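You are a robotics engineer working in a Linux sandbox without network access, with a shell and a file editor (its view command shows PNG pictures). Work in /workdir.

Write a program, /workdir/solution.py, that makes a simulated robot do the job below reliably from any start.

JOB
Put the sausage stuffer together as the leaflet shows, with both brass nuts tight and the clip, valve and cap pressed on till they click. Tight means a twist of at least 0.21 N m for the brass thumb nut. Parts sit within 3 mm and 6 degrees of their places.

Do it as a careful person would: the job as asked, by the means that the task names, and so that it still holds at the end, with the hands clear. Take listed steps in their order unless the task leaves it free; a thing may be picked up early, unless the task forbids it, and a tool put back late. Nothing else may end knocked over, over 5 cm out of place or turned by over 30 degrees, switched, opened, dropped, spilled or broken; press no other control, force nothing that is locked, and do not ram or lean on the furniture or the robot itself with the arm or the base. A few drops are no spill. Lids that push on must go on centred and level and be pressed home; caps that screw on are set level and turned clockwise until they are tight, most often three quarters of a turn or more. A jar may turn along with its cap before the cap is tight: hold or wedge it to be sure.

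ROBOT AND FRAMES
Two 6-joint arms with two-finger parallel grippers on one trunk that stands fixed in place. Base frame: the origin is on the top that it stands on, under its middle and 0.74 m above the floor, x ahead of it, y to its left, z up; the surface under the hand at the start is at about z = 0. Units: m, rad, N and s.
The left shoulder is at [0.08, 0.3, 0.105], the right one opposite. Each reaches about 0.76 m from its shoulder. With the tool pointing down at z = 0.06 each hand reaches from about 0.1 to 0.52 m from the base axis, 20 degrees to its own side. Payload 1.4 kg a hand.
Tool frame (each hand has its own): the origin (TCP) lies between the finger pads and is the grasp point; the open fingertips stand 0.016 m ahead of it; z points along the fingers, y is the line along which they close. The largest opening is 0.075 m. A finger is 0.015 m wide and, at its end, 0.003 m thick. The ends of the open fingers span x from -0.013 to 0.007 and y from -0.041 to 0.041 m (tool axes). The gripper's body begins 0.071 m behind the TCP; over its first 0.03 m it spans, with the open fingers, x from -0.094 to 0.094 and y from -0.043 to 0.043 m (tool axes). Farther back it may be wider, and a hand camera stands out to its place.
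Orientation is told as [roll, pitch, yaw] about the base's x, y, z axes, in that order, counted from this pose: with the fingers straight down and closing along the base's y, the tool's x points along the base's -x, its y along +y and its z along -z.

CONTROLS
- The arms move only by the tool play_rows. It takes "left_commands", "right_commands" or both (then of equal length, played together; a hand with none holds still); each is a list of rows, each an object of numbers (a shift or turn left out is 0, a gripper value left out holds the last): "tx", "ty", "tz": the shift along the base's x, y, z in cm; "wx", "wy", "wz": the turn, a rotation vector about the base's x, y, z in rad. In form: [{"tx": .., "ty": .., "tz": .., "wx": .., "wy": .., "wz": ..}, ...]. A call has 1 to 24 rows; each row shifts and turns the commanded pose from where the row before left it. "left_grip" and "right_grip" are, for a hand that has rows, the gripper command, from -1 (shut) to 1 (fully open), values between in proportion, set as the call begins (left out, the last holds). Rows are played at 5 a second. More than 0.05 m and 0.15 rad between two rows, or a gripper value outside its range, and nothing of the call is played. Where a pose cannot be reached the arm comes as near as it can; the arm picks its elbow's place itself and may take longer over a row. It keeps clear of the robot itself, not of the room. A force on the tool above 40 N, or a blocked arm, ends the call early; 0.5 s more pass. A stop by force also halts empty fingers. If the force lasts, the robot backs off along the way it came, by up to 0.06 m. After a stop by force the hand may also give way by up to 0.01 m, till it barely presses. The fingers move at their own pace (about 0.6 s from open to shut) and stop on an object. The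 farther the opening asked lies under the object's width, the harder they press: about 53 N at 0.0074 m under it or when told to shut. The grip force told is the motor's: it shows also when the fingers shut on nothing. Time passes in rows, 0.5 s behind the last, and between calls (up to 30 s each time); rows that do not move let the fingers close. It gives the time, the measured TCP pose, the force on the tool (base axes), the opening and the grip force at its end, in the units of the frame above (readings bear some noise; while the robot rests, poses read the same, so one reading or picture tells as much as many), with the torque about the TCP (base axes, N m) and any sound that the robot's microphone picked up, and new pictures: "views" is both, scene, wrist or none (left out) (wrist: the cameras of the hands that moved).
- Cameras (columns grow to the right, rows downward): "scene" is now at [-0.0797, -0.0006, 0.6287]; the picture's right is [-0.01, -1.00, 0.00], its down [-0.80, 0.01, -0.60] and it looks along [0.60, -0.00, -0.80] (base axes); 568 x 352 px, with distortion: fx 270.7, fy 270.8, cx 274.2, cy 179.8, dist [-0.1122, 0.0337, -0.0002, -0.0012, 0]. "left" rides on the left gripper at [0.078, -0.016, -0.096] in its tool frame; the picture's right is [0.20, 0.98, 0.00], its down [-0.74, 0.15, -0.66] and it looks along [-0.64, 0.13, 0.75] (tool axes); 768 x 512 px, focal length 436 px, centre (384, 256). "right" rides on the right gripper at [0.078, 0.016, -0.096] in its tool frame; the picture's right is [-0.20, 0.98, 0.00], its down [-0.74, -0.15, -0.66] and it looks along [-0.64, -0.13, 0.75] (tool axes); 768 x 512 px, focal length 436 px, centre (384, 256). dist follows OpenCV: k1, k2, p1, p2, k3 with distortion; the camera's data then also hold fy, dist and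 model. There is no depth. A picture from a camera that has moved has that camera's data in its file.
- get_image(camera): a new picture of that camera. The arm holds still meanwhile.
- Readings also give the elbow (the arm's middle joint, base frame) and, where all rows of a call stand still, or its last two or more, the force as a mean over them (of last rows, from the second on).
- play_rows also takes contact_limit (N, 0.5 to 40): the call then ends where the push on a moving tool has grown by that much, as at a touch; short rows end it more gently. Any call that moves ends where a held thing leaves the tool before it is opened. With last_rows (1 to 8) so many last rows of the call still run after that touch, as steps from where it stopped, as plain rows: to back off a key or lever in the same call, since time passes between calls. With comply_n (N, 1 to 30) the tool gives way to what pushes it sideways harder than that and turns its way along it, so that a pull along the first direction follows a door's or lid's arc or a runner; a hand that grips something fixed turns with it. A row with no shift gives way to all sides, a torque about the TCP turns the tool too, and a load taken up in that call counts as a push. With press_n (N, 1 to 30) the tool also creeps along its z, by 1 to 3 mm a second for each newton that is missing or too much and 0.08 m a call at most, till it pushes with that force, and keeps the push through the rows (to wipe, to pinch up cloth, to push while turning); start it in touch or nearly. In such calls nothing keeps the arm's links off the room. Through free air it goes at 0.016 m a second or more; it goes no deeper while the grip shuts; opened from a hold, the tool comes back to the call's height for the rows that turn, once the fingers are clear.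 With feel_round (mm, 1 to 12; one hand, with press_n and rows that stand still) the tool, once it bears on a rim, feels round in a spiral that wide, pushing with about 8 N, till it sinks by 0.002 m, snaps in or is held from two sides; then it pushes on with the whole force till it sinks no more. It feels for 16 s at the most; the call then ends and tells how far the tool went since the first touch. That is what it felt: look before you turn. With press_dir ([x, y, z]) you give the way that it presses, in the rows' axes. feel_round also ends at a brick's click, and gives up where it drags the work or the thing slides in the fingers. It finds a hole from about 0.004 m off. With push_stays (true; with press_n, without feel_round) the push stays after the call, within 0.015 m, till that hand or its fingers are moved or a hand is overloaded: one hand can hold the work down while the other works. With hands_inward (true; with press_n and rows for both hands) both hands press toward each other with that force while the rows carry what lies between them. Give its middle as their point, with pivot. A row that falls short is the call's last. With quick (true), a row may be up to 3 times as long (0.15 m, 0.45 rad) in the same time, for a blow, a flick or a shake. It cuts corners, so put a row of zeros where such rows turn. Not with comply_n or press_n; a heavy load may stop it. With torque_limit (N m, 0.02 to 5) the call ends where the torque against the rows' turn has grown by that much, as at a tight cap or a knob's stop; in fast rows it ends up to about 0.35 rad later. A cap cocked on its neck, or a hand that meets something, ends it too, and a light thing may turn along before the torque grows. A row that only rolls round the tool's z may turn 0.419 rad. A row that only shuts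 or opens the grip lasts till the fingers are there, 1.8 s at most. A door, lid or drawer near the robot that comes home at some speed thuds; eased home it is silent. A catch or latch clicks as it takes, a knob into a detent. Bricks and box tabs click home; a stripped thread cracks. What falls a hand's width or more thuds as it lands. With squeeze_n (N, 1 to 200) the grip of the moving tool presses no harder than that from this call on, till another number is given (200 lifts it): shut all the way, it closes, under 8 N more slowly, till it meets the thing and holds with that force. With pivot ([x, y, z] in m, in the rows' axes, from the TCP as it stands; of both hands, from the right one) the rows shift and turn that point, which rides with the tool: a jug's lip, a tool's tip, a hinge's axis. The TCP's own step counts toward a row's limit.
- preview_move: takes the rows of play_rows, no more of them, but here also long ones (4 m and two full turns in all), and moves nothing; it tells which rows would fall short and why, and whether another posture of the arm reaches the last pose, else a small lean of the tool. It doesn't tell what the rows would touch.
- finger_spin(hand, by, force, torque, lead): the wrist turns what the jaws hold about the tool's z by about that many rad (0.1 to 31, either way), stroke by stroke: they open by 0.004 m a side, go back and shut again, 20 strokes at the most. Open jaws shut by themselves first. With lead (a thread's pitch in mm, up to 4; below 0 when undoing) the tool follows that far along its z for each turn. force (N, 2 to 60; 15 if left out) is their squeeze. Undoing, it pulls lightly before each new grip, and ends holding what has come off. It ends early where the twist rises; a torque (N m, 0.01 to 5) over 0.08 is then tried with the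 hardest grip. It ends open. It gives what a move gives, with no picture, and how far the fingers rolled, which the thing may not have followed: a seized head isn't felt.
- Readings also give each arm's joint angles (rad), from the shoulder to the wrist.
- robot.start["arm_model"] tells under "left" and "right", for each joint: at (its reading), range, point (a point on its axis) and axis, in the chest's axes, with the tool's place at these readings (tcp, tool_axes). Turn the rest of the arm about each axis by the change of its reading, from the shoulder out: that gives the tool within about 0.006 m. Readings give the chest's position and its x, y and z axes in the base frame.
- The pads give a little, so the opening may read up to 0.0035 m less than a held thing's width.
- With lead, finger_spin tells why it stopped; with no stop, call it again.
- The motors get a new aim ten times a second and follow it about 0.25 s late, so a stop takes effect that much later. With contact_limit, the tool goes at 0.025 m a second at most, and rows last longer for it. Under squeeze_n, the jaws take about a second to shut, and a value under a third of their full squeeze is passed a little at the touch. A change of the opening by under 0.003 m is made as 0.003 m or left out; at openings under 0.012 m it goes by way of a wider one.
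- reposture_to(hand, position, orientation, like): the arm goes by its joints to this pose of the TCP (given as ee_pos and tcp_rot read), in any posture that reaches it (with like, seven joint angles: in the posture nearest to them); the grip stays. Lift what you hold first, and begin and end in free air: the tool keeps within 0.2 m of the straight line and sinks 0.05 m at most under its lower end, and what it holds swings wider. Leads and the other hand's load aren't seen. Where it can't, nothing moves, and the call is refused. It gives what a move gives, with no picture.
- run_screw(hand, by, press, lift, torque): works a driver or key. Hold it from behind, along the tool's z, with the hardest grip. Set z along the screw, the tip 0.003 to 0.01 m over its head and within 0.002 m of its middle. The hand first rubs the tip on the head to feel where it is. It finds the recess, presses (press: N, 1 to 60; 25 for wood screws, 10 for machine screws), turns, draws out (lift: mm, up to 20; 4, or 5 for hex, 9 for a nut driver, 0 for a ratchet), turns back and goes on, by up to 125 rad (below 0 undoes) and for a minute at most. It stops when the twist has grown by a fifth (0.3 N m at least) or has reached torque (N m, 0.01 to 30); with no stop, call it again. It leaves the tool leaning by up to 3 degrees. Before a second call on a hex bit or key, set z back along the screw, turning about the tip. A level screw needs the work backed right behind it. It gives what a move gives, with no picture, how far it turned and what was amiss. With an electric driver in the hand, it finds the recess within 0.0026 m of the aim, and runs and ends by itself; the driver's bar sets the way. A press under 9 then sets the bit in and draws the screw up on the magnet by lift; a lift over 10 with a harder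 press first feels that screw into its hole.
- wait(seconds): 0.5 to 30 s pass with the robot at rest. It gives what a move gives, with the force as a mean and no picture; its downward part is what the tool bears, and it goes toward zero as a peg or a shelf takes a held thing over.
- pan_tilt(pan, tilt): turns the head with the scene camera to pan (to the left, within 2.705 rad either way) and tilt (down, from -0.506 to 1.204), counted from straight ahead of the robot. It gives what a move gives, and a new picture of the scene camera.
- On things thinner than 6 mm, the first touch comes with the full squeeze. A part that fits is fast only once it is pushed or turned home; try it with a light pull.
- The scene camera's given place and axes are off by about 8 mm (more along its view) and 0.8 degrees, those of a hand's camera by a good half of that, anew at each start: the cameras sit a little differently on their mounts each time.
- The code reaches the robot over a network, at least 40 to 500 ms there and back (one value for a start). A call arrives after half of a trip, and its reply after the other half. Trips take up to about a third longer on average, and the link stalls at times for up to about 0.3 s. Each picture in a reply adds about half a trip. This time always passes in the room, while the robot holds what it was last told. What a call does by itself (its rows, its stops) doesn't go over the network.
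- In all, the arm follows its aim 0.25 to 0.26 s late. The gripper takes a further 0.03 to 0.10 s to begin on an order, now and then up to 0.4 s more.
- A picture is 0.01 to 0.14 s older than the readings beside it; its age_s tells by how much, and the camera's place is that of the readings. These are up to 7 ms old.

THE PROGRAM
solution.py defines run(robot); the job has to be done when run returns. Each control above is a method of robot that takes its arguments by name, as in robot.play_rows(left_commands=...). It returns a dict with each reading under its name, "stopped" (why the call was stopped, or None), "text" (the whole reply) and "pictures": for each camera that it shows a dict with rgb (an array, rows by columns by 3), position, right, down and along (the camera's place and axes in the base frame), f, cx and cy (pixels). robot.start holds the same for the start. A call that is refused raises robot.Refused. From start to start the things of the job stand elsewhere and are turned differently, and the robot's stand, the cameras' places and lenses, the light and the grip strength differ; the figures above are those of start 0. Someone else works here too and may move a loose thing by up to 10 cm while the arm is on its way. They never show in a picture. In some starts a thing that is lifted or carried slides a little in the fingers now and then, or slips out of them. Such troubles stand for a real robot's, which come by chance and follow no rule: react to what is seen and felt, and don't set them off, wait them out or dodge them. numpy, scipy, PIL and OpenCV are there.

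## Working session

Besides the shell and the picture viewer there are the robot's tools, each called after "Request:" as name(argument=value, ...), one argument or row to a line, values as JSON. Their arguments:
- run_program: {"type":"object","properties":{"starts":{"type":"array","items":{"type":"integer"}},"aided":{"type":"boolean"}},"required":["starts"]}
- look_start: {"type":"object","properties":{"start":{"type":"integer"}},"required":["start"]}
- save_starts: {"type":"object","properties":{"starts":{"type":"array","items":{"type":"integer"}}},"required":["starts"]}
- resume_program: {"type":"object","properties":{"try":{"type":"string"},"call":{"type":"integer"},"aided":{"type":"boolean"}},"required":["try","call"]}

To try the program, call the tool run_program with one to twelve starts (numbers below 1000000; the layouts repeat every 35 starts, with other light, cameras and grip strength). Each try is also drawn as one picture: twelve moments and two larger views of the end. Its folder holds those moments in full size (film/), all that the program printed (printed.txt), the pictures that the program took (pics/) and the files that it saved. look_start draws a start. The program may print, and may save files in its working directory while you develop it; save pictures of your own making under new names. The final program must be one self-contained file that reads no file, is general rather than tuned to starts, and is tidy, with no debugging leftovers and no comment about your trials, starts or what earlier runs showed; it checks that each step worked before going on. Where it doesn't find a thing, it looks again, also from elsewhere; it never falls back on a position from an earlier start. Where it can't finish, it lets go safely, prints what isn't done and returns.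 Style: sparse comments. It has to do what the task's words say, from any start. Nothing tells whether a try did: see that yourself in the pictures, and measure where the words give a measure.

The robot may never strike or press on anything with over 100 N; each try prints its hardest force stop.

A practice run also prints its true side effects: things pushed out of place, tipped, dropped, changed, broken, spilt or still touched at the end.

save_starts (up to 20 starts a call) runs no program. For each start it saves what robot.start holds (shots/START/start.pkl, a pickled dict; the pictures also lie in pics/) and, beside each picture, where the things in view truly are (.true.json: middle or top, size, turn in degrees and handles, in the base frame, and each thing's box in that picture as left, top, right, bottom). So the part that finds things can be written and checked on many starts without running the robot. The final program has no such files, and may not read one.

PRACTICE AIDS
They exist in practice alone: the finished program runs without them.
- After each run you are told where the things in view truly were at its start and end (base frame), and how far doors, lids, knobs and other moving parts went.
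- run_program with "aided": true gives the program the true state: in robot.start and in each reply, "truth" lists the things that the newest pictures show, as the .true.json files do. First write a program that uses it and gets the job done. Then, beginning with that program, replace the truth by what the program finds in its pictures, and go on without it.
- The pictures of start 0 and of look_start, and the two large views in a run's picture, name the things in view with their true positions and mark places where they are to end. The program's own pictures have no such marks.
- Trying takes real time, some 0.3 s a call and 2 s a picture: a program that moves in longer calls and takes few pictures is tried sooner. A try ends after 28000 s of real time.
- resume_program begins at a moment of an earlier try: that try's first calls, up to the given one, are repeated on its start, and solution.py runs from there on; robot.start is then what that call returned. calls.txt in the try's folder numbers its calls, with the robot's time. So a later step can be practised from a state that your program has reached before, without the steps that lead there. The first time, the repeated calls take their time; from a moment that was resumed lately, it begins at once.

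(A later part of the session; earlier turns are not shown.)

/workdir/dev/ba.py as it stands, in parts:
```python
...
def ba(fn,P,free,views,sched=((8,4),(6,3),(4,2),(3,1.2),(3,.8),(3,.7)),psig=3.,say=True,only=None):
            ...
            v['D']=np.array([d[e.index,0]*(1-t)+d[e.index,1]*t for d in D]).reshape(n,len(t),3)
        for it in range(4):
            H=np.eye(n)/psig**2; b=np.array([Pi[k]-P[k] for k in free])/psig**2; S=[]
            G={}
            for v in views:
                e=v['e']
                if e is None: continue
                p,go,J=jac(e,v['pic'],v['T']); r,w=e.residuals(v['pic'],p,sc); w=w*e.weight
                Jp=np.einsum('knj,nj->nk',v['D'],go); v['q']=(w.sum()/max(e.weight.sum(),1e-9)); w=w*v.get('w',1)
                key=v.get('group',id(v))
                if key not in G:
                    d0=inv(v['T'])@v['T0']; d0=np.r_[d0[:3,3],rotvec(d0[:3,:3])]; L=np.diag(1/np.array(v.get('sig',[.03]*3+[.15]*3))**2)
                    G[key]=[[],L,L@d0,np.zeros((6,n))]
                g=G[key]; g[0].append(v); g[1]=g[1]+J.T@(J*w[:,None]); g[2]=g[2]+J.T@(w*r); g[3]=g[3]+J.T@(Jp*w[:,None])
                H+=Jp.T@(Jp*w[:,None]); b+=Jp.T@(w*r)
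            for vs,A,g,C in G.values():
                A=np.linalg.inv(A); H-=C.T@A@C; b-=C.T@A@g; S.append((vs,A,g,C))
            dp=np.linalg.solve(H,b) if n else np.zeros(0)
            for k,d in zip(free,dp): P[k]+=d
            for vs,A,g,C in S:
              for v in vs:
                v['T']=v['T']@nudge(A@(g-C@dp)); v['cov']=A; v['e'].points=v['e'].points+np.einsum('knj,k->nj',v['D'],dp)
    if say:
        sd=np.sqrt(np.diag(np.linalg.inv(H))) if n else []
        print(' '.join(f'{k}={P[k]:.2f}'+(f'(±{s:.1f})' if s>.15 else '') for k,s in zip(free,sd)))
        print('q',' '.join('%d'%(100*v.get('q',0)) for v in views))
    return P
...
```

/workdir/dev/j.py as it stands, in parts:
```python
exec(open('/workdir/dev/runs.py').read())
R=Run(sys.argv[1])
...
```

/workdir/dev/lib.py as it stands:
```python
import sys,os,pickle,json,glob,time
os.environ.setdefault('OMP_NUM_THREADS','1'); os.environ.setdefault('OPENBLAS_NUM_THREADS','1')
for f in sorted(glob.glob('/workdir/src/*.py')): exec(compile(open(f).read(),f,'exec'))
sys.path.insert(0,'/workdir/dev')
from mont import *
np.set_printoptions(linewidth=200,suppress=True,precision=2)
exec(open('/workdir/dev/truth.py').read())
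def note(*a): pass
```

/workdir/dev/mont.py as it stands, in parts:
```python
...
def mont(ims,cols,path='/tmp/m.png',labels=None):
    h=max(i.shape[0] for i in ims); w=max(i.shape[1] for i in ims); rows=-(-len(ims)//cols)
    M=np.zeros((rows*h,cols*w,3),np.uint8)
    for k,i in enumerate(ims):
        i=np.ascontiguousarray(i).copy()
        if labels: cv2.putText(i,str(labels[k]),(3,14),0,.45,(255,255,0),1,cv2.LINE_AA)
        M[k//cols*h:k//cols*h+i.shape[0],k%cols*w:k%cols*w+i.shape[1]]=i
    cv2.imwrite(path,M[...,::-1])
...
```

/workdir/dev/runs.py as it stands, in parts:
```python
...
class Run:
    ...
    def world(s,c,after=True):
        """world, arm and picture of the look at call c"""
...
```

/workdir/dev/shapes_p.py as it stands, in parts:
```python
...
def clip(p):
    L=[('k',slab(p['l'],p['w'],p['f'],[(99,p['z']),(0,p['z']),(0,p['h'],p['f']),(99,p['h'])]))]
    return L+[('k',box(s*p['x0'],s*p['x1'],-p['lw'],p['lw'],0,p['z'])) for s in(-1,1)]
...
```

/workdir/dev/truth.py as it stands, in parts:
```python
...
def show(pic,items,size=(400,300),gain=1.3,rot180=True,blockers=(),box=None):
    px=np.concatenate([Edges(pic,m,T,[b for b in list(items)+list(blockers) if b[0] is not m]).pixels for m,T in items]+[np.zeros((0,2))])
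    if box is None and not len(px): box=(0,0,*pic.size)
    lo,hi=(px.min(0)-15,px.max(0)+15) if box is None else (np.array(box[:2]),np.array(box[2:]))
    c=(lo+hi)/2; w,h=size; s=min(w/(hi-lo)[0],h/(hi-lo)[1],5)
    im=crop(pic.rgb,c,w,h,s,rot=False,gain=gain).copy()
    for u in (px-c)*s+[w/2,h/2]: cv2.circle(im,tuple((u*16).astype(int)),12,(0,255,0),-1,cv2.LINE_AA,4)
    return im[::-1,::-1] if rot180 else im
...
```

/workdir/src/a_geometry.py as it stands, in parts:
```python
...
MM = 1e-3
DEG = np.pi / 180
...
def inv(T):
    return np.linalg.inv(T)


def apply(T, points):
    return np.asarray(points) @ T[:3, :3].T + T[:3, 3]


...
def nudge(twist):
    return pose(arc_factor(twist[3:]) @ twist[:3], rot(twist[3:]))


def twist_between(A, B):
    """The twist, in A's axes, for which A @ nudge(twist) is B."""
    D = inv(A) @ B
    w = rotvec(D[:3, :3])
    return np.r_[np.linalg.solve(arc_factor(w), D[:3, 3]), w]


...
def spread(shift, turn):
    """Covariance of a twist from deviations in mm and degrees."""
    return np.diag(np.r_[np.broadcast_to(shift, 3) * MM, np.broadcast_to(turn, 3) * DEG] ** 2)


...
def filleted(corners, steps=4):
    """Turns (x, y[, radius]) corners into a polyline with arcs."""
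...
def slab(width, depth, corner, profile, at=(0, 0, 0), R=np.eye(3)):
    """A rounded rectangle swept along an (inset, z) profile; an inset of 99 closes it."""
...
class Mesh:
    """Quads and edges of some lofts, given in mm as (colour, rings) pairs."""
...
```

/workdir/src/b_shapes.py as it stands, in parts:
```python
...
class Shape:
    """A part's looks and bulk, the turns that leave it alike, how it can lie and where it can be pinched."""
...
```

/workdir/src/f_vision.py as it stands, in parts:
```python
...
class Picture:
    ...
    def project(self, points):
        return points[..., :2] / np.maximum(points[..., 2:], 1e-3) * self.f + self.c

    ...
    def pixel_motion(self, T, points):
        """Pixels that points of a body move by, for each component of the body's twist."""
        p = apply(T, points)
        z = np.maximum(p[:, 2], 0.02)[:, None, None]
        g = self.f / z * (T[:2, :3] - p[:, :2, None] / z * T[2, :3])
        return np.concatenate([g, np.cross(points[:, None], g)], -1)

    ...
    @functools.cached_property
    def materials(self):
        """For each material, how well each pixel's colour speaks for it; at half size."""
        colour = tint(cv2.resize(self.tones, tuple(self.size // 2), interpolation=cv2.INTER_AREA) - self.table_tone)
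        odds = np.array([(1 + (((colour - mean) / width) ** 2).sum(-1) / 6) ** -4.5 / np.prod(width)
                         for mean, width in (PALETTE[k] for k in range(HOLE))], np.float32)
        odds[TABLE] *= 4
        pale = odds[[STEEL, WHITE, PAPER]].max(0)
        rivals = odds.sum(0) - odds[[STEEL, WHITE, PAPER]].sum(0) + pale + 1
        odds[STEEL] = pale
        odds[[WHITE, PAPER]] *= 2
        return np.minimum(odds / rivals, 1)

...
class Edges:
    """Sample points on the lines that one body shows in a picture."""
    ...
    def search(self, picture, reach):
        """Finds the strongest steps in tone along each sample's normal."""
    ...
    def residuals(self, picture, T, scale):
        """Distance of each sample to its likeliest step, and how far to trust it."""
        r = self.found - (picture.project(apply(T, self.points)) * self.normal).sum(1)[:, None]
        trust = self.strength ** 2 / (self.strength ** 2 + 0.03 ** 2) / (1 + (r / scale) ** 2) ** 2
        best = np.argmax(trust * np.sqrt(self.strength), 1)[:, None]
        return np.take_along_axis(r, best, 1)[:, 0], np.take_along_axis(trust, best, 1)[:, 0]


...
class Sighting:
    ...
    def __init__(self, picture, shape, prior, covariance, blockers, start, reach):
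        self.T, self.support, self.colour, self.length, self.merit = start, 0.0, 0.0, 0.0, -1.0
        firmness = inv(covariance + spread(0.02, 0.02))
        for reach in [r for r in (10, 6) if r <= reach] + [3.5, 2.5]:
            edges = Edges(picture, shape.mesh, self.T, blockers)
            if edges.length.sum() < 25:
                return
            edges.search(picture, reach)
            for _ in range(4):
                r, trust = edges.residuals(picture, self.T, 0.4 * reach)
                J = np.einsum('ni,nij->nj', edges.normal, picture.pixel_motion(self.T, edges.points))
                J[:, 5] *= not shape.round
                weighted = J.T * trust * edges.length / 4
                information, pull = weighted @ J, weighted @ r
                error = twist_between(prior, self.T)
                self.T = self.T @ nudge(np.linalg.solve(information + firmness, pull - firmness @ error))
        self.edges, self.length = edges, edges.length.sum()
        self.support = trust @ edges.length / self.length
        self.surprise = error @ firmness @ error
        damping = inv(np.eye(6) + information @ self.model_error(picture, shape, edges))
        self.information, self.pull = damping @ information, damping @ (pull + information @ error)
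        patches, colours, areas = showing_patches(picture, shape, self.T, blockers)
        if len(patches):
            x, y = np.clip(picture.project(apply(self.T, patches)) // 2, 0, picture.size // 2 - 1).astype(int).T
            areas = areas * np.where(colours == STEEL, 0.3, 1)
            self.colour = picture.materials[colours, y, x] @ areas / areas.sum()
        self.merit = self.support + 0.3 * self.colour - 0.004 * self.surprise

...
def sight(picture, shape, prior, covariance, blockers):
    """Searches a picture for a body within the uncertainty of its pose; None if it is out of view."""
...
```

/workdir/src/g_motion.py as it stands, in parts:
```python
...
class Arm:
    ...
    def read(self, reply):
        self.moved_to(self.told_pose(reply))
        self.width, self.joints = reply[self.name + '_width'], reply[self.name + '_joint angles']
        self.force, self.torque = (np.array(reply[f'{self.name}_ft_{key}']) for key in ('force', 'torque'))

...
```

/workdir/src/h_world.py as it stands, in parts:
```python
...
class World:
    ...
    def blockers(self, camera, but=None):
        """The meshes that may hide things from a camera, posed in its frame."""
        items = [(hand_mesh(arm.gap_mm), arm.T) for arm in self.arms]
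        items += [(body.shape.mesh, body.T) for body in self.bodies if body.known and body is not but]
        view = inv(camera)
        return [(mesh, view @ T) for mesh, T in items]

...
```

View /tmp/m.png

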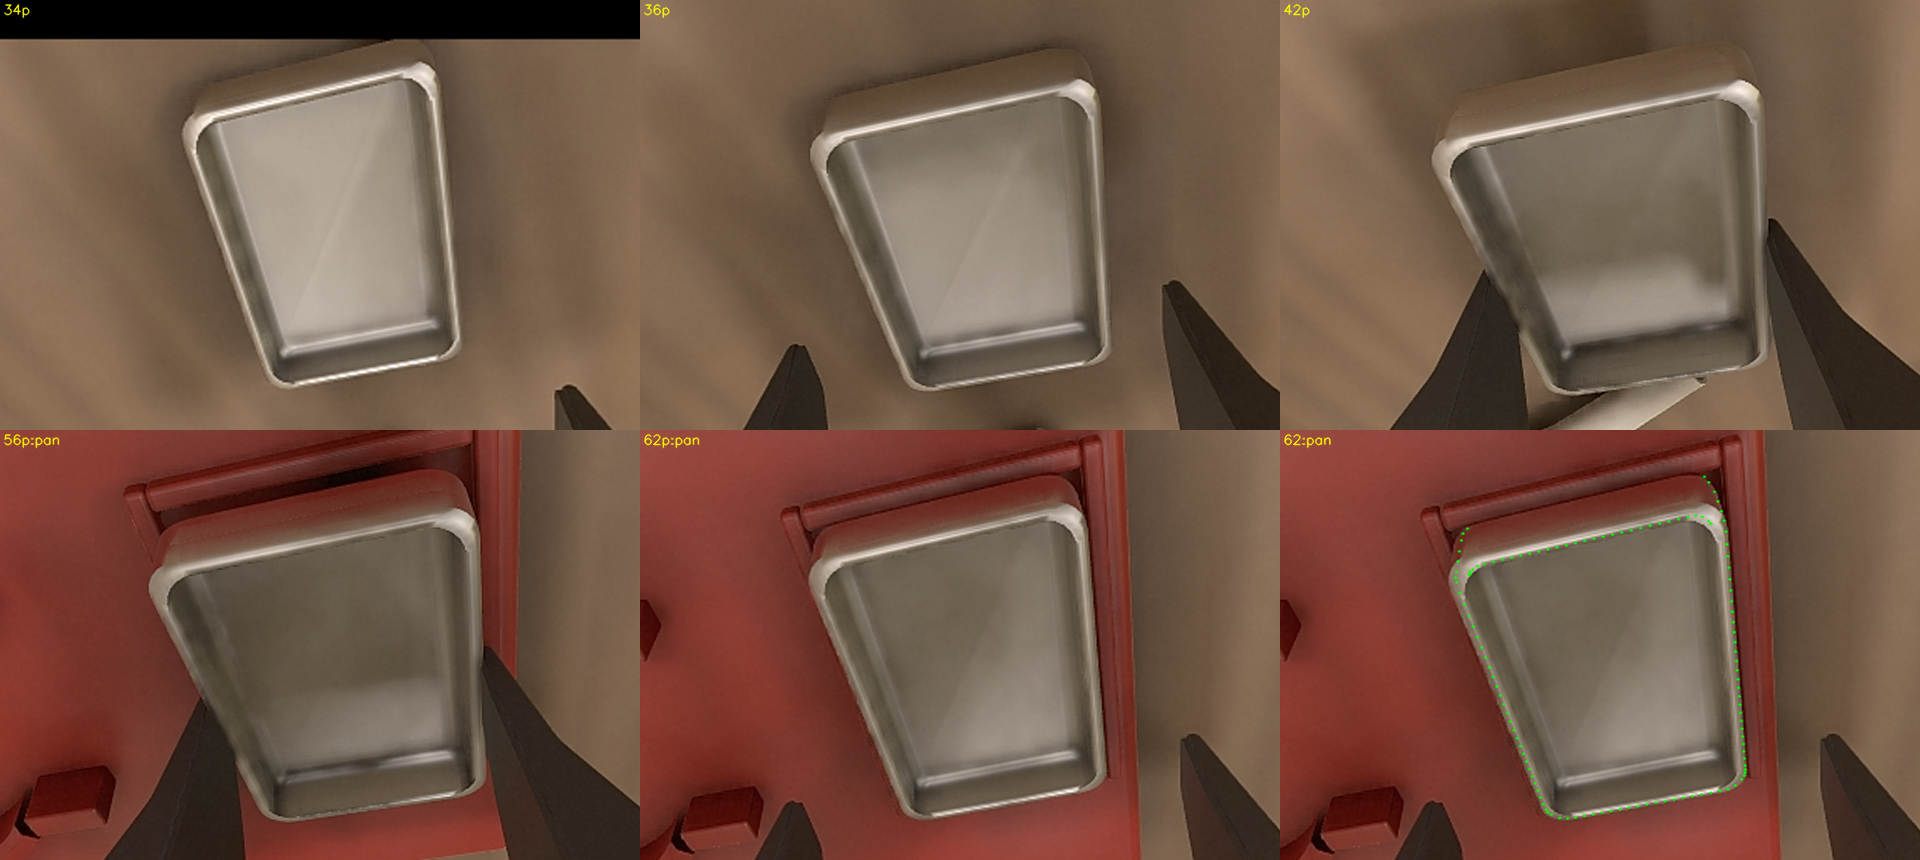

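```bash
cd /workdir && cat > dev/dim.py <<'EOF'
exec(open('/workdir/dev/runs.py').read())
def views_of(runs,kind,test=lambda w,b,c:True,least=150,most=60,nth=0):
    out=[]
    for n in runs:
        R=Run(n)
        for c in R.looks:
            st=R.looks[c][4]; i=KINDS.index(kind)+nth
            if not st['bodies'][i][2]: continue
            w,arm,pic=R.world(c); b=w.bodies[i]
            if not test(w,b,c): continue
            T=inv(arm.camera.T)@b.T; bl=w.blockers(arm.camera.T,b)
            e=Edges(pic,b.shape.mesh,T,bl)
            if e.length.sum()>least:
                pic.__dict__.pop('cues',None); pic.__dict__.pop('materials',None); del pic.tones
                out.append(dict(pic=pic,T=T,T0=T,bl=bl,tag='%s:%d'%(n,c),n=e.length.sum(),w=w,cam=arm.camera.T))
    out.sort(key=lambda v:-v['n']); return out[:most]
def ba(fn,P,free,views,sched=((6,3),(4,2),(3,1.2),(3,.8),(3,.7)),psig=1.5,sig=(3,3),say=True):
    P=dict(P); Pi=dict(P); n=len(free); L=inv(spread(*sig))
    for reach,sc in sched:
        m=Mesh(fn(P)); D=[(Mesh(fn({**P,k:P[k]+.02})).ends-m.ends)/.02 for k in free]
        for v in views:
            e=v['e']=Edges(v['pic'],m,v['T'],v['bl']); v['m']=m
            if len(e.points)<5: v['e']=None; continue
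            e.search(v['pic'],reach); a,b=m.ends[e.index,0],m.ends[e.index,1]
            t=(((e.points-a)*(b-a)).sum(1)/((b-a)**2).sum(1))[:,None]
            v['D']=np.array([d[e.index,0]*(1-t)+d[e.index,1]*t for d in D]).reshape(n,len(t),3)
        for it in range(4):
            H=np.eye(n)/psig**2; g=np.array([Pi[k]-P[k] for k in free])/psig**2; S=[]
            for v in views:
                e=v['e']
                if e is None: continue
                r,w=e.residuals(v['pic'],v['T'],sc); v['q']=w@e.length/e.length.sum(); w=w*e.length/4
                J=np.einsum('ni,nij->nj',e.normal,v['pic'].pixel_motion(v['T'],e.points))
                Jp=np.einsum('knj,nj->nk',v['D'],J[:,:3])
                A=inv(J.T@(J*w[:,None])+L); b=J.T@(w*r)+L@twist_between(v['T'],v['T0']); C=J.T@(Jp*w[:,None])
                H+=Jp.T@(Jp*w[:,None])-C.T@A@C; g+=Jp.T@(w*r)-C.T@A@b; S.append((v,A,b,C))
            dp=np.linalg.solve(H,g) if n else np.zeros(0)
            for k,d in zip(free,dp): P[k]+=d
            for v,A,b,C in S:
                v['T']=v['T']@nudge(A@(b-C@dp)); v['e'].points=v['e'].points+np.einsum('knj,k->nj',v['D'],dp)
    if say:
        sd=np.sqrt(np.diag(inv(H))) if n else []
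        print(' '.join(f'{k}={P[k]:.2f}'+(f'(±{s:.1f})' if s>.15 else '') for k,s in zip(free,sd)))
        print('q',' '.join('%d'%(100*v.get('q',0)) for v in views))
    return P
def draw(views,cols=3,size=(640,430),plain=False,gain=1.3):
    ims=[]
    for v in views:
        px=v['e'].pixels; ims.append(show(v['pic'],[] if plain else [(v['m'],v['T'])],size,gain,False,v['bl'],(*(px.min(0)-15),*(px.max(0)+15))))
    mont(ims,cols,labels=[v['tag'] for v in views])
EOF
cat > /tmp/t.py <<'EOF'
exec(open('/workdir/dev/dim.py').read())
V=views_of(['013'],'pan',least=300)
def pan(P):
    w,o,b=P['w'],P['o'],P['b']
    pr=[(99,0),(b,0,1.5),(b,P['z']),(0,P['z'],.7),(0,14,P['r']),(w,14,P['r2']),(w,2,1.5),(99,2)]
    return [(STEEL,slab(P['l'],P['d'],P['c'],pr))]
P=dict(l=74,d=52,c=6,w=3.2,o=0,b=1,z=11.5,r=1.2,r2=1.2)
ba(pan,P,[],V,sched=((10,5),(8,4),(6,3)),sig=(5,4))
P=ba(pan,P,['l','c','w','b','z'],V,sig=(5,4)); draw(V[:6])
EOF
python3 /tmp/t.py; grep -A12 '"drip pan"' shots/11/*/*right.true.json | tr -d ' \n' | cut -c1-400
```

```text
q 74 68 76 76 75 76 79 64 74 79 85 85 75 71 97 90 93 92 92 91
l=74.81 c=5.78 w=1.79 b=0.23 z=10.48
q 37 40 44 44 44 44 43 44 40 53 37 38 44 39 52 40 44 41 42 41
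{"time_s":0.0,"things":[{"name":"stufferframe","centre":[0.386,0.054,0.086],"size":[0.18,0.21,0.171],"yaw":-90.0,"tilt":0,"foot_top_z":[0.0,0.171]},{"name":"drippan","centre":[0.154,0.134,0.007],"size":[0.072,0.05,0.014],"yaw":-105.0,"tilt":0,"foot_top_z":[0.0,0.014]},{"name":"filledbarrel","centre":[0.414,0.252,0.048],"size":[0.079,0.092,0.095],"yaw":-111.0,"tilt":0,"foot_top_z":[0.0,0.095]},{"na
```

View /tmp/m.png

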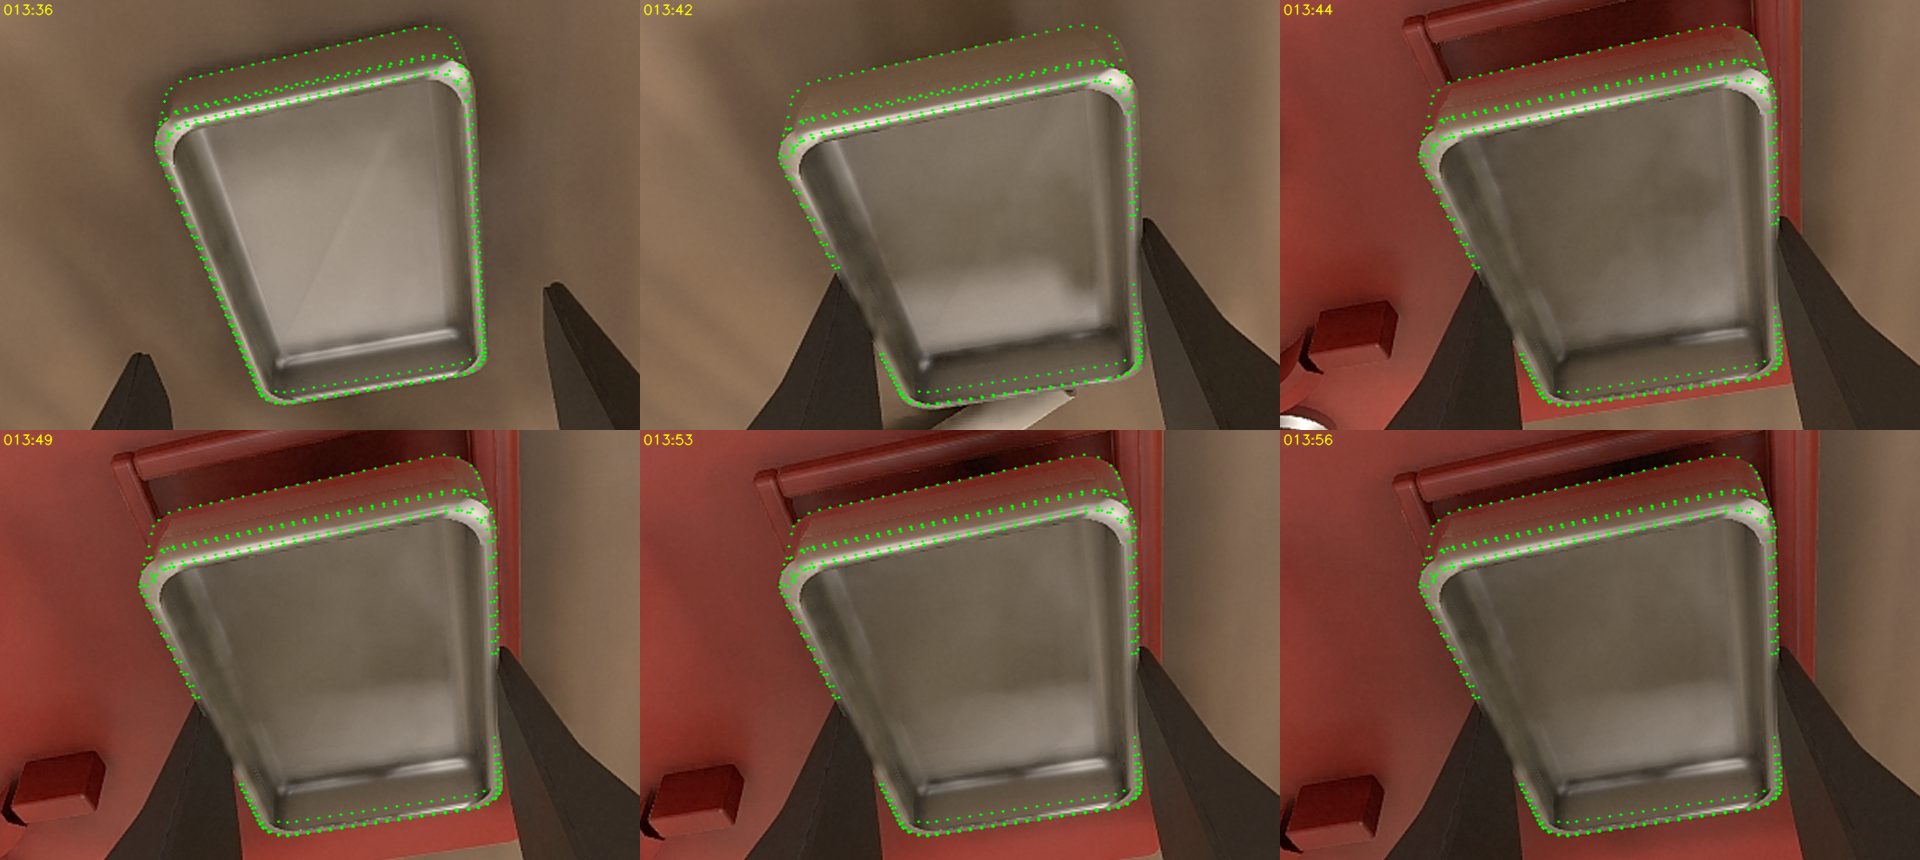

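```bash
cd /workdir && cat > /tmp/t.py <<'EOF'
exec(open('/workdir/dev/dim.py').read())
V=views_of(['013'],'pan',least=300)
print([(v['tag'],int(v['n'])) for v in V])
ims=[]
R=Run('013')
def z(c,x,y,h=45):
    w,arm,pic=R.world(c); return cv2.resize(np.clip(pic.rgb[y-h:y+h,x-h*3//2:x+h*3//2]*1.5,0,255).astype(np.uint8),(630,420),interpolation=cv2.INTER_CUBIC)
for c in (44,):
    w,arm,pic=R.world(c); T=inv(arm.camera.T)@w['pan'].T
    for sx,sy in((1,1),(1,-1),(-1,1),(-1,-1)):
        x,y=pic.project(apply(T,np.array([sx*31,sy*20,10])*MM)).astype(int); ims.append(z(c,x,y))
for v in V[-8::4]:
    x,y=v['pic'].project(apply(v['T'],np.array([0,0,.007]))).astype(int); ims.append(z(int(v['tag'][4:]),x,y,50))
mont(ims,3)
EOF
python3 /tmp/t.py
```

```text
[('013:36', 861), ('013:42', 851), ('013:44', 841), ('013:49', 839), ('013:53', 838), ('013:56', 838), ('013:62', 651), ('013:34', 650), ('013:58', 639), ('013:12', 600), ('013:150', 476), ('013:152', 476), ('013:67', 386), ('013:78', 359), ('013:188', 340), ('013:138', 335), ('013:156', 329), ('013:145', 327), ('013:122', 316), ('013:129', 305)]Traceback (most recent call last):
  File "/tmp/t.py", line 13, in <module>
    x,y=v['pic'].project(apply(v['T'],np.array([0,0,.007]))).astype(int); ims.append(z(int(v['tag'][4:]),x,y,50))
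                                                                                     ~^^^^^^^^^^^^^^^^^^^^^^^^^^
  File "/tmp/t.py", line 7, in z
    w,arm,pic=R.world(c); return cv2.resize(np.clip(pic.rgb[y-h:y+h,x-h*3//2:x+h*3//2]*1.5,0,255).astype(np.uint8),(630,420),interpolation=cv2.INTER_CUBIC)
                                 ~~~~~~~~~~^^^^^^^^^^^^^^^^^^^^^^^^^^^^^^^^^^^^^^^^^^^^^^^^^^^^^^^^^^^^^^^^^^^^^^^^^^^^^^^^^^^^^^^^^^^^^^^^^^^^^^^^^^^^^^^^
cv2.error: OpenCV(4.12.0) /io/opencv/modules/imgproc/src/resize.cpp:4208: error: (-215:Assertion failed) !ssize.empty() in function 'resize'
```

View /tmp/m.png

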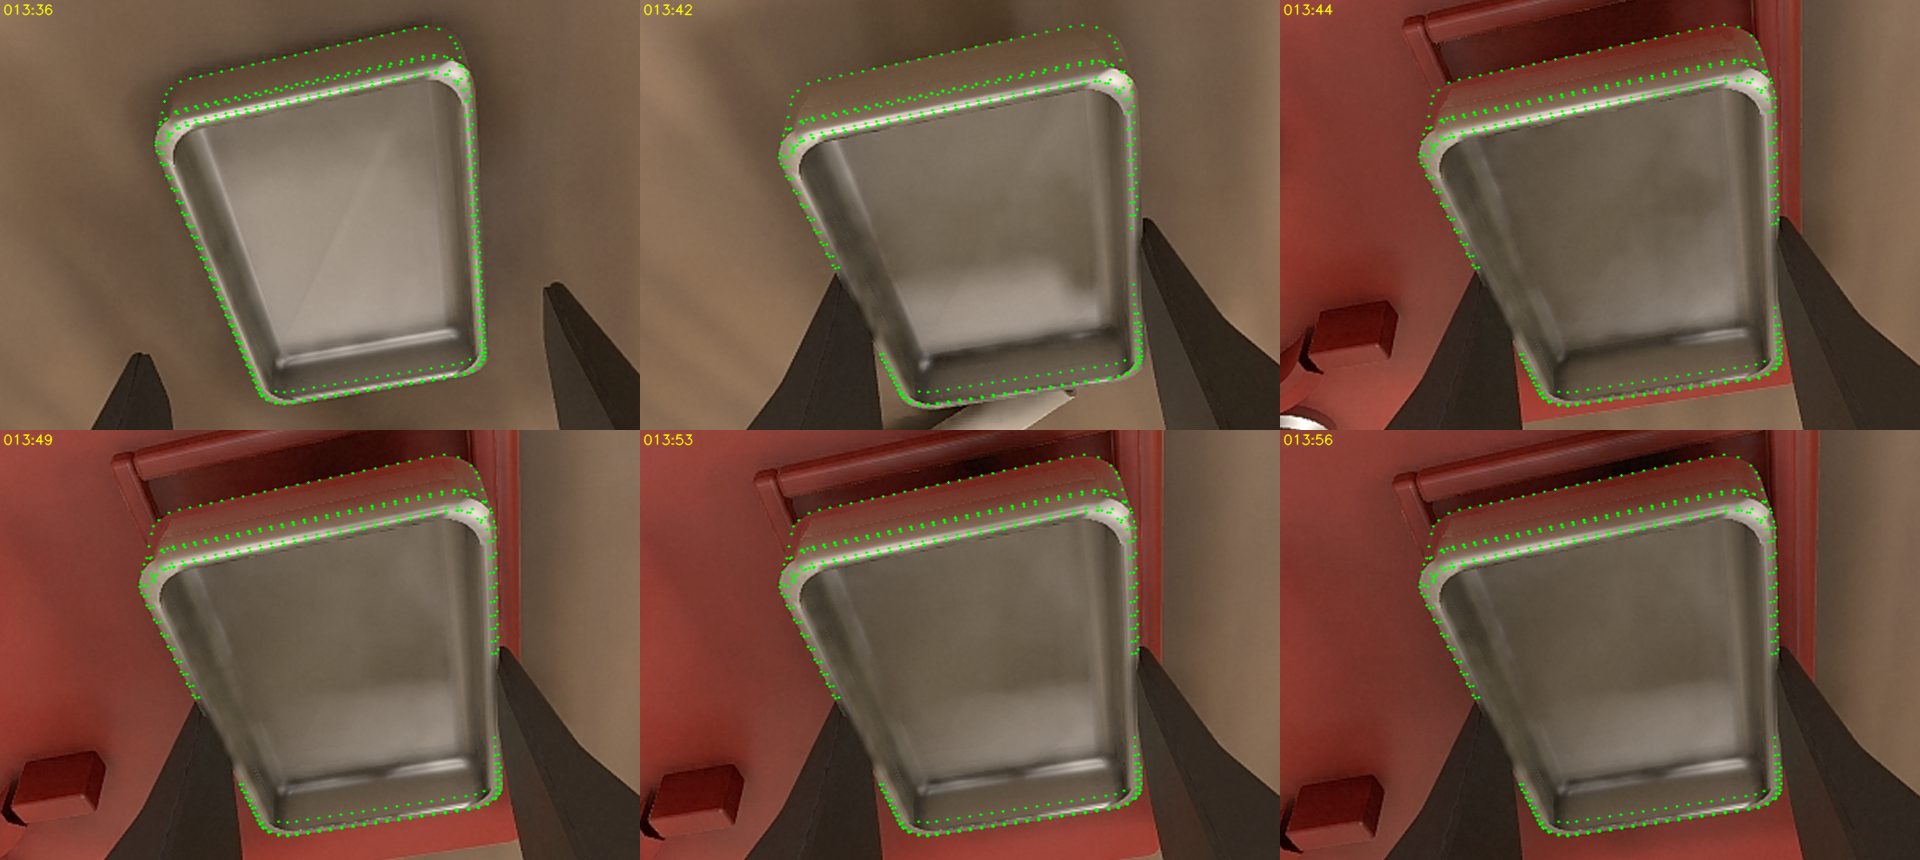

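```bash
cd /workdir && sed -i 's|pic.rgb\[y-h:y+h,x-h\*3//2:x+h\*3//2\]|cv2.getRectSubPix(pic.rgb,(3*h,2*h),(float(x),float(y)))|; s/V\[-8::4\]/[V[9],V[14]]/; s/,x,y,50))/,x,y,75))/; /^print/d' /tmp/t.py && python3 /tmp/t.py
```

```text
(no output)
```

View /tmp/m.png

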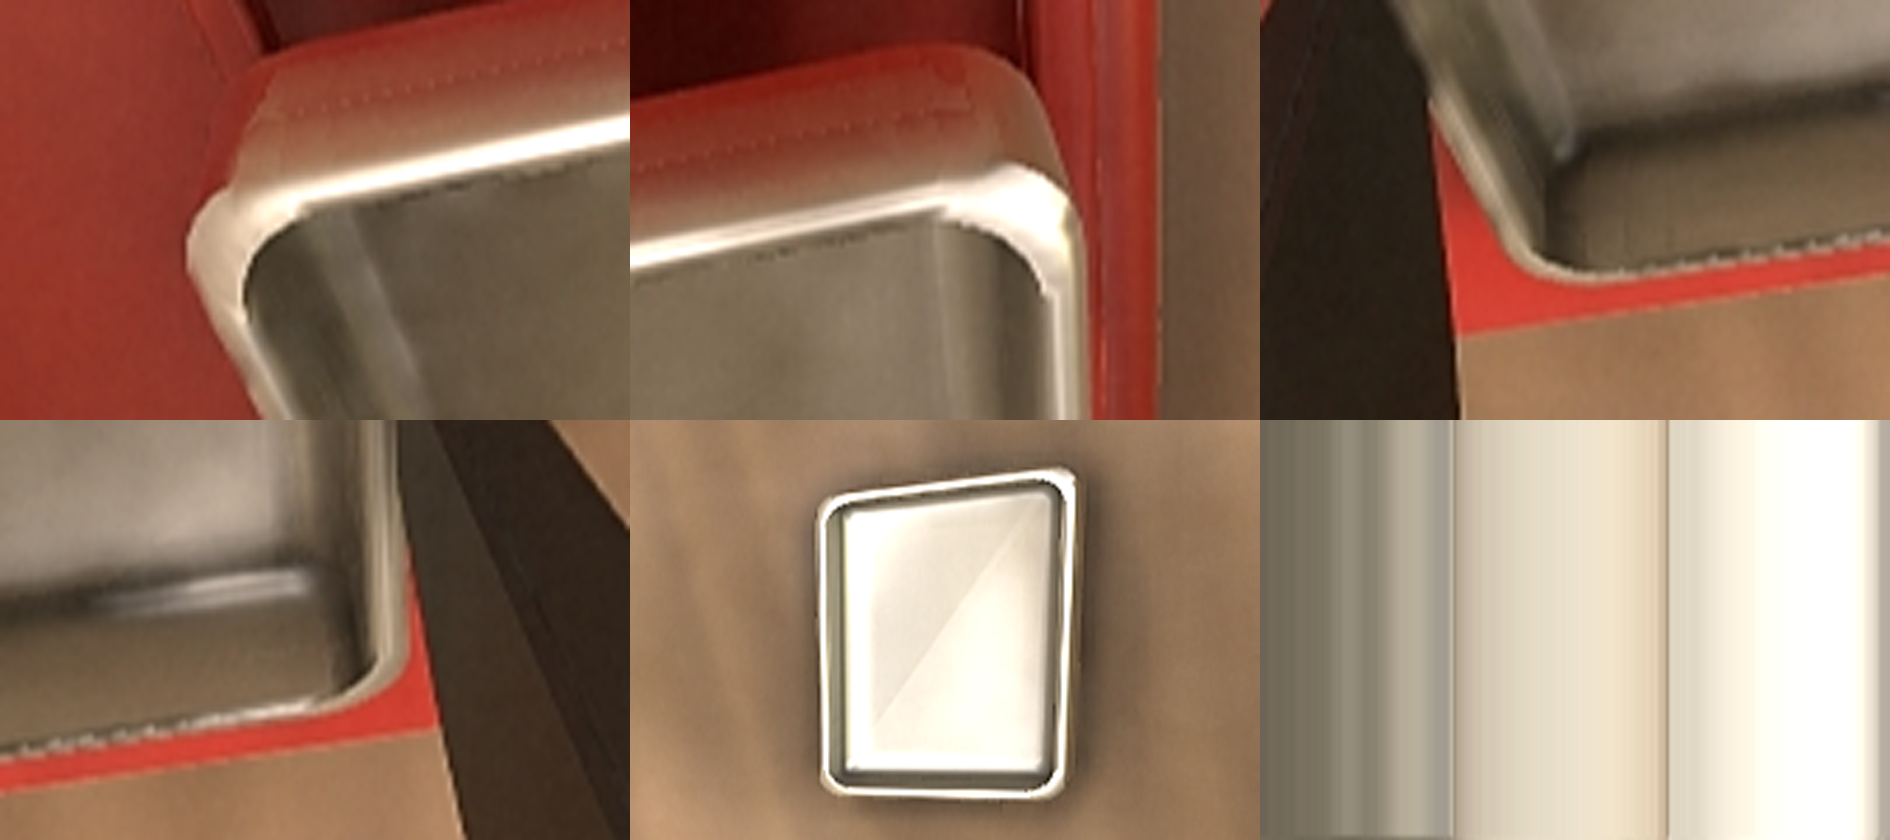

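```bash
cd /workdir && cat > /tmp/t.py <<'EOF'
exec(open('/workdir/dev/dim.py').read())
V=views_of(['013'],'pan',least=500)
def pan(P):
    w=P['w']; L,D=P['l'],P['d']
    return [(STEEL,slab(L,D,P['c'],[(99,0),(0,0,1.5),(0,P['h'],.9),(w,P['h'],.9),(w,2,1.5),(99,2)]))]
P=dict(l=72,d=50,c=4.5,w=2,h=14)
ba(pan,P,[],V,sched=((10,5),(8,4),(6,3)),sig=(5,4))
P=ba(pan,P,['l','c','w','h'],V,sig=(5,4)); draw([V[k] for k in (0,2,6,7,8,9)])
for v in V: print(v['tag'],(lambda t:(t[:3]/MM,t[3:]/DEG))(twist_between(v['T0'],v['T'])))
EOF
python3 /tmp/t.py
```

```text
q 85 72 84 82 82 83 88 86 81 95
l=70.69(±0.2) c=5.79 w=2.47 h=13.21
q 66 44 72 71 71 70 72 61 63 74
013:36 (array([-1.88,  0.46, -1.22]), array([0.17, 2.57, 0.07]))
013:42 (array([0.85, 0.09, 1.01]), array([-0.46,  1.52,  0.25]))
013:44 (array([ 2.1 , -0.69,  2.86]), array([ 0.32, -0.34, -0.3 ]))
013:49 (array([ 2.18, -0.75,  2.97]), array([ 0.07, -0.31, -0.08]))
013:53 (array([ 2.22, -0.8 ,  3.03]), array([-0.04, -0.32,  0.  ]))
013:56 (array([ 2.27, -0.78,  3.1 ]), array([-0.14, -0.32,  0.03]))
013:62 (array([2.89, 0.07, 4.41]), array([-0.45, -0.34,  0.24]))
013:34 (array([-1.98, -0.01, -2.16]), array([-0.46,  3.23,  0.  ]))
013:58 (array([ 2.15, -0.78,  2.98]), array([-0.15, -0.36,  0.07]))
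013:12 (array([-2.23,  1.19, -4.69]), array([ 2.28, -1.71,  0.1 ]))
```

View /tmp/m.png

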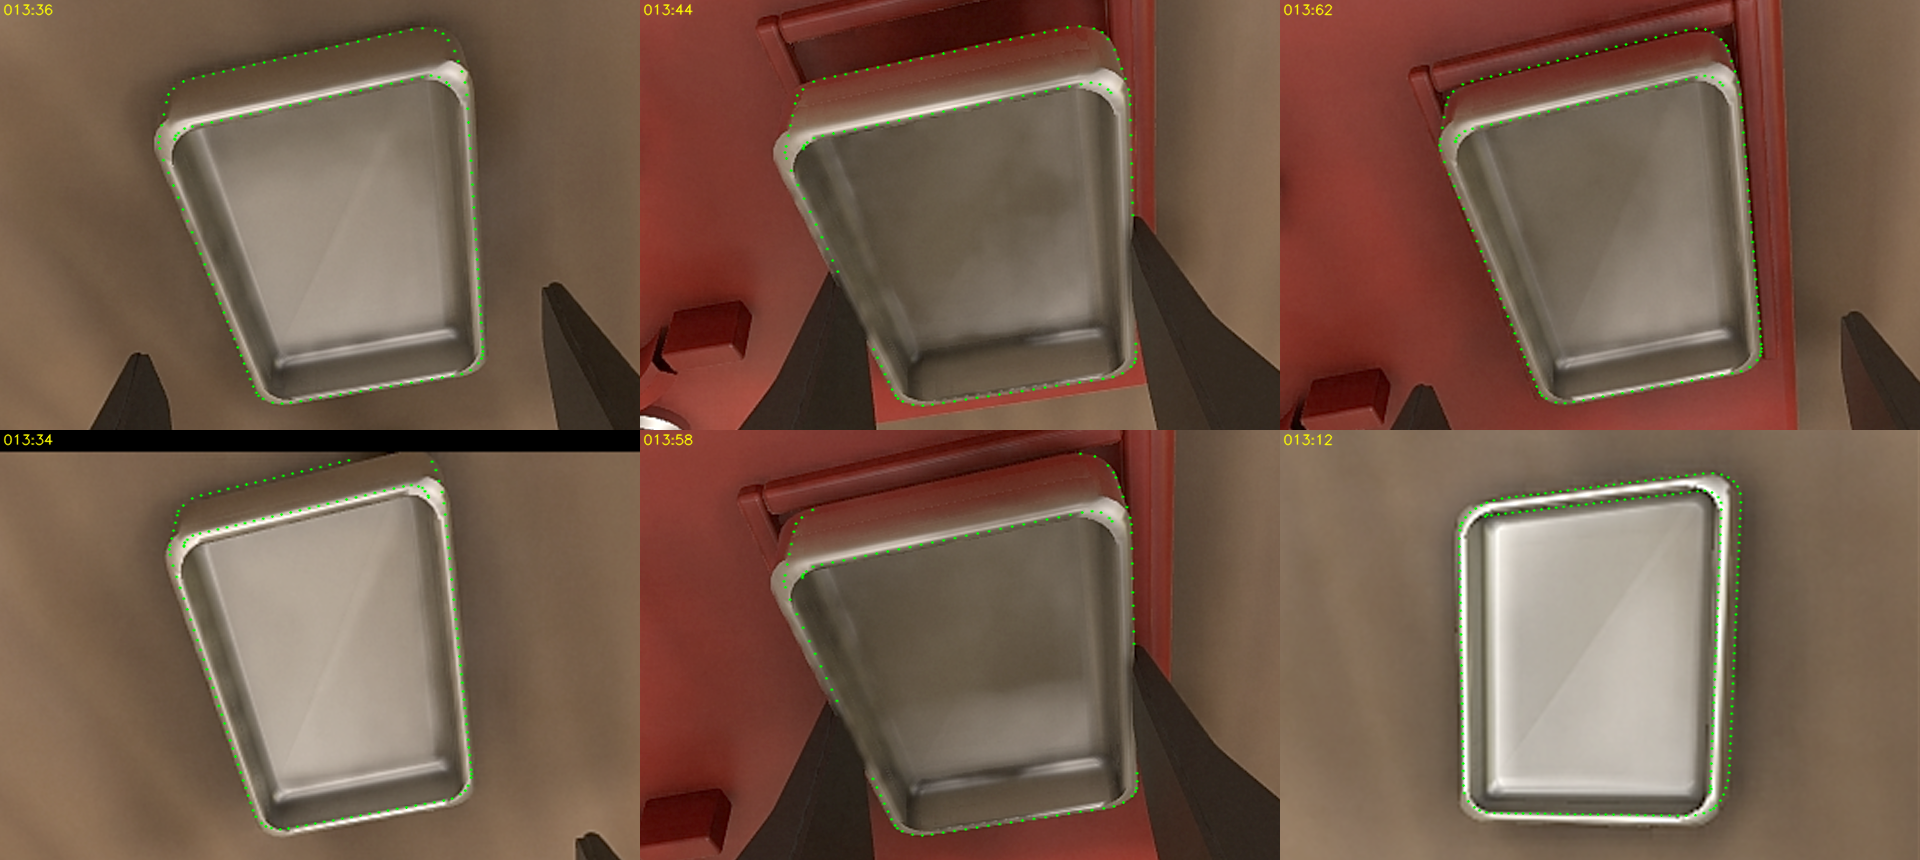

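```bash
cd /workdir && cat > /tmp/t.py <<'EOF'
exec(open('/workdir/dev/dim.py').read())
V=views_of(['013'],'pan',least=500)
def pan(P):
    w=P['w']; L,D=P['l'],P['d']; h=P['h']
    def ring(inset,z,c):
        a,b=L/2-inset,D/2-inset; loop=filleted([(a,-b,c),(a,b,c),(-a,b,c),(-a,-b,c)]); return np.c_[loop,np.full(len(loop),z)]
    R=[ring(20,0,1),ring(1,0,P['c']-1),ring(0,1,P['c']),ring(0,h-1,P['c']),ring(0,h-.9,P['c2']),ring(.15,h-.3,P['c2']),ring(w-.15,h-.3,P['ci']),ring(w,h-1,P['ci']),ring(w,3,P['ci']),ring(w+.3,2.3,P['ci']),ring(w+.6,2,P['ci']),ring(w+1.2,1.9,P['ci']),ring(24.9,1.9,.01)]
    return [(STEEL,np.array(R))]
P=dict(l=72,d=50,c=6,c2=4.5,ci=4.5,w=2,h=14)
S=Shape(pan(P))
for v in V:
    v['pic'].tones=np.log(v['pic'].smooth+10)
    s=sight(v['pic'],S,v['T'],spread(3,2),v['bl']); v['T']=s.T; print('%.2f'%s.support,end=' ')
P=ba(pan,P,['l','c','c2','ci','w','h'],V,sig=(5,4),sched=((4,2),(3,1.2),(3,.8),(3,.7))); draw([V[k] for k in (0,2,6,7,8,9)])
for v in V: print(v['tag'],(lambda t:(t[:3]/MM,t[3:]/DEG))(twist_between(v['T0'],v['T'])))
EOF
python3 /tmp/t.py
```

```text
0.55 0.47 0.43 0.49 0.45 0.48 0.57 0.53 0.47 0.61 l=71.95 c=5.02 c2=3.45 ci=6.33 w=1.51 h=14.22
q 49 42 46 46 46 47 52 57 45 69
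013:36 (array([-3.1 ,  0.17, -3.25]), array([-0.52,  0.81,  0.36]))
013:42 (array([-1.28,  0.08, -1.  ]), array([ 0.02,  1.46, -0.21]))
013:44 (array([0.96, 0.26, 1.08]), array([-0.07, -1.66,  0.05]))
013:49 (array([1.12, 0.28, 1.15]), array([-0.02, -1.83,  0.1 ]))
013:53 (array([1.17, 0.26, 1.18]), array([-0.13, -1.88,  0.17]))
013:56 (array([1.23, 0.22, 1.33]), array([-0.35, -1.82,  0.27]))
013:62 (array([ 1.13, -0.29,  1.34]), array([-0.81, -1.69,  0.25]))
013:34 (array([-3.45, -0.12, -3.16]), array([-0.52,  0.18,  0.08]))
013:58 (array([ 3.48, -0.58,  3.52]), array([-0.51, -3.16,  0.46]))
013:12 (array([-3.69,  1.46, -8.07]), array([-2.41,  2.26,  0.7 ]))
```

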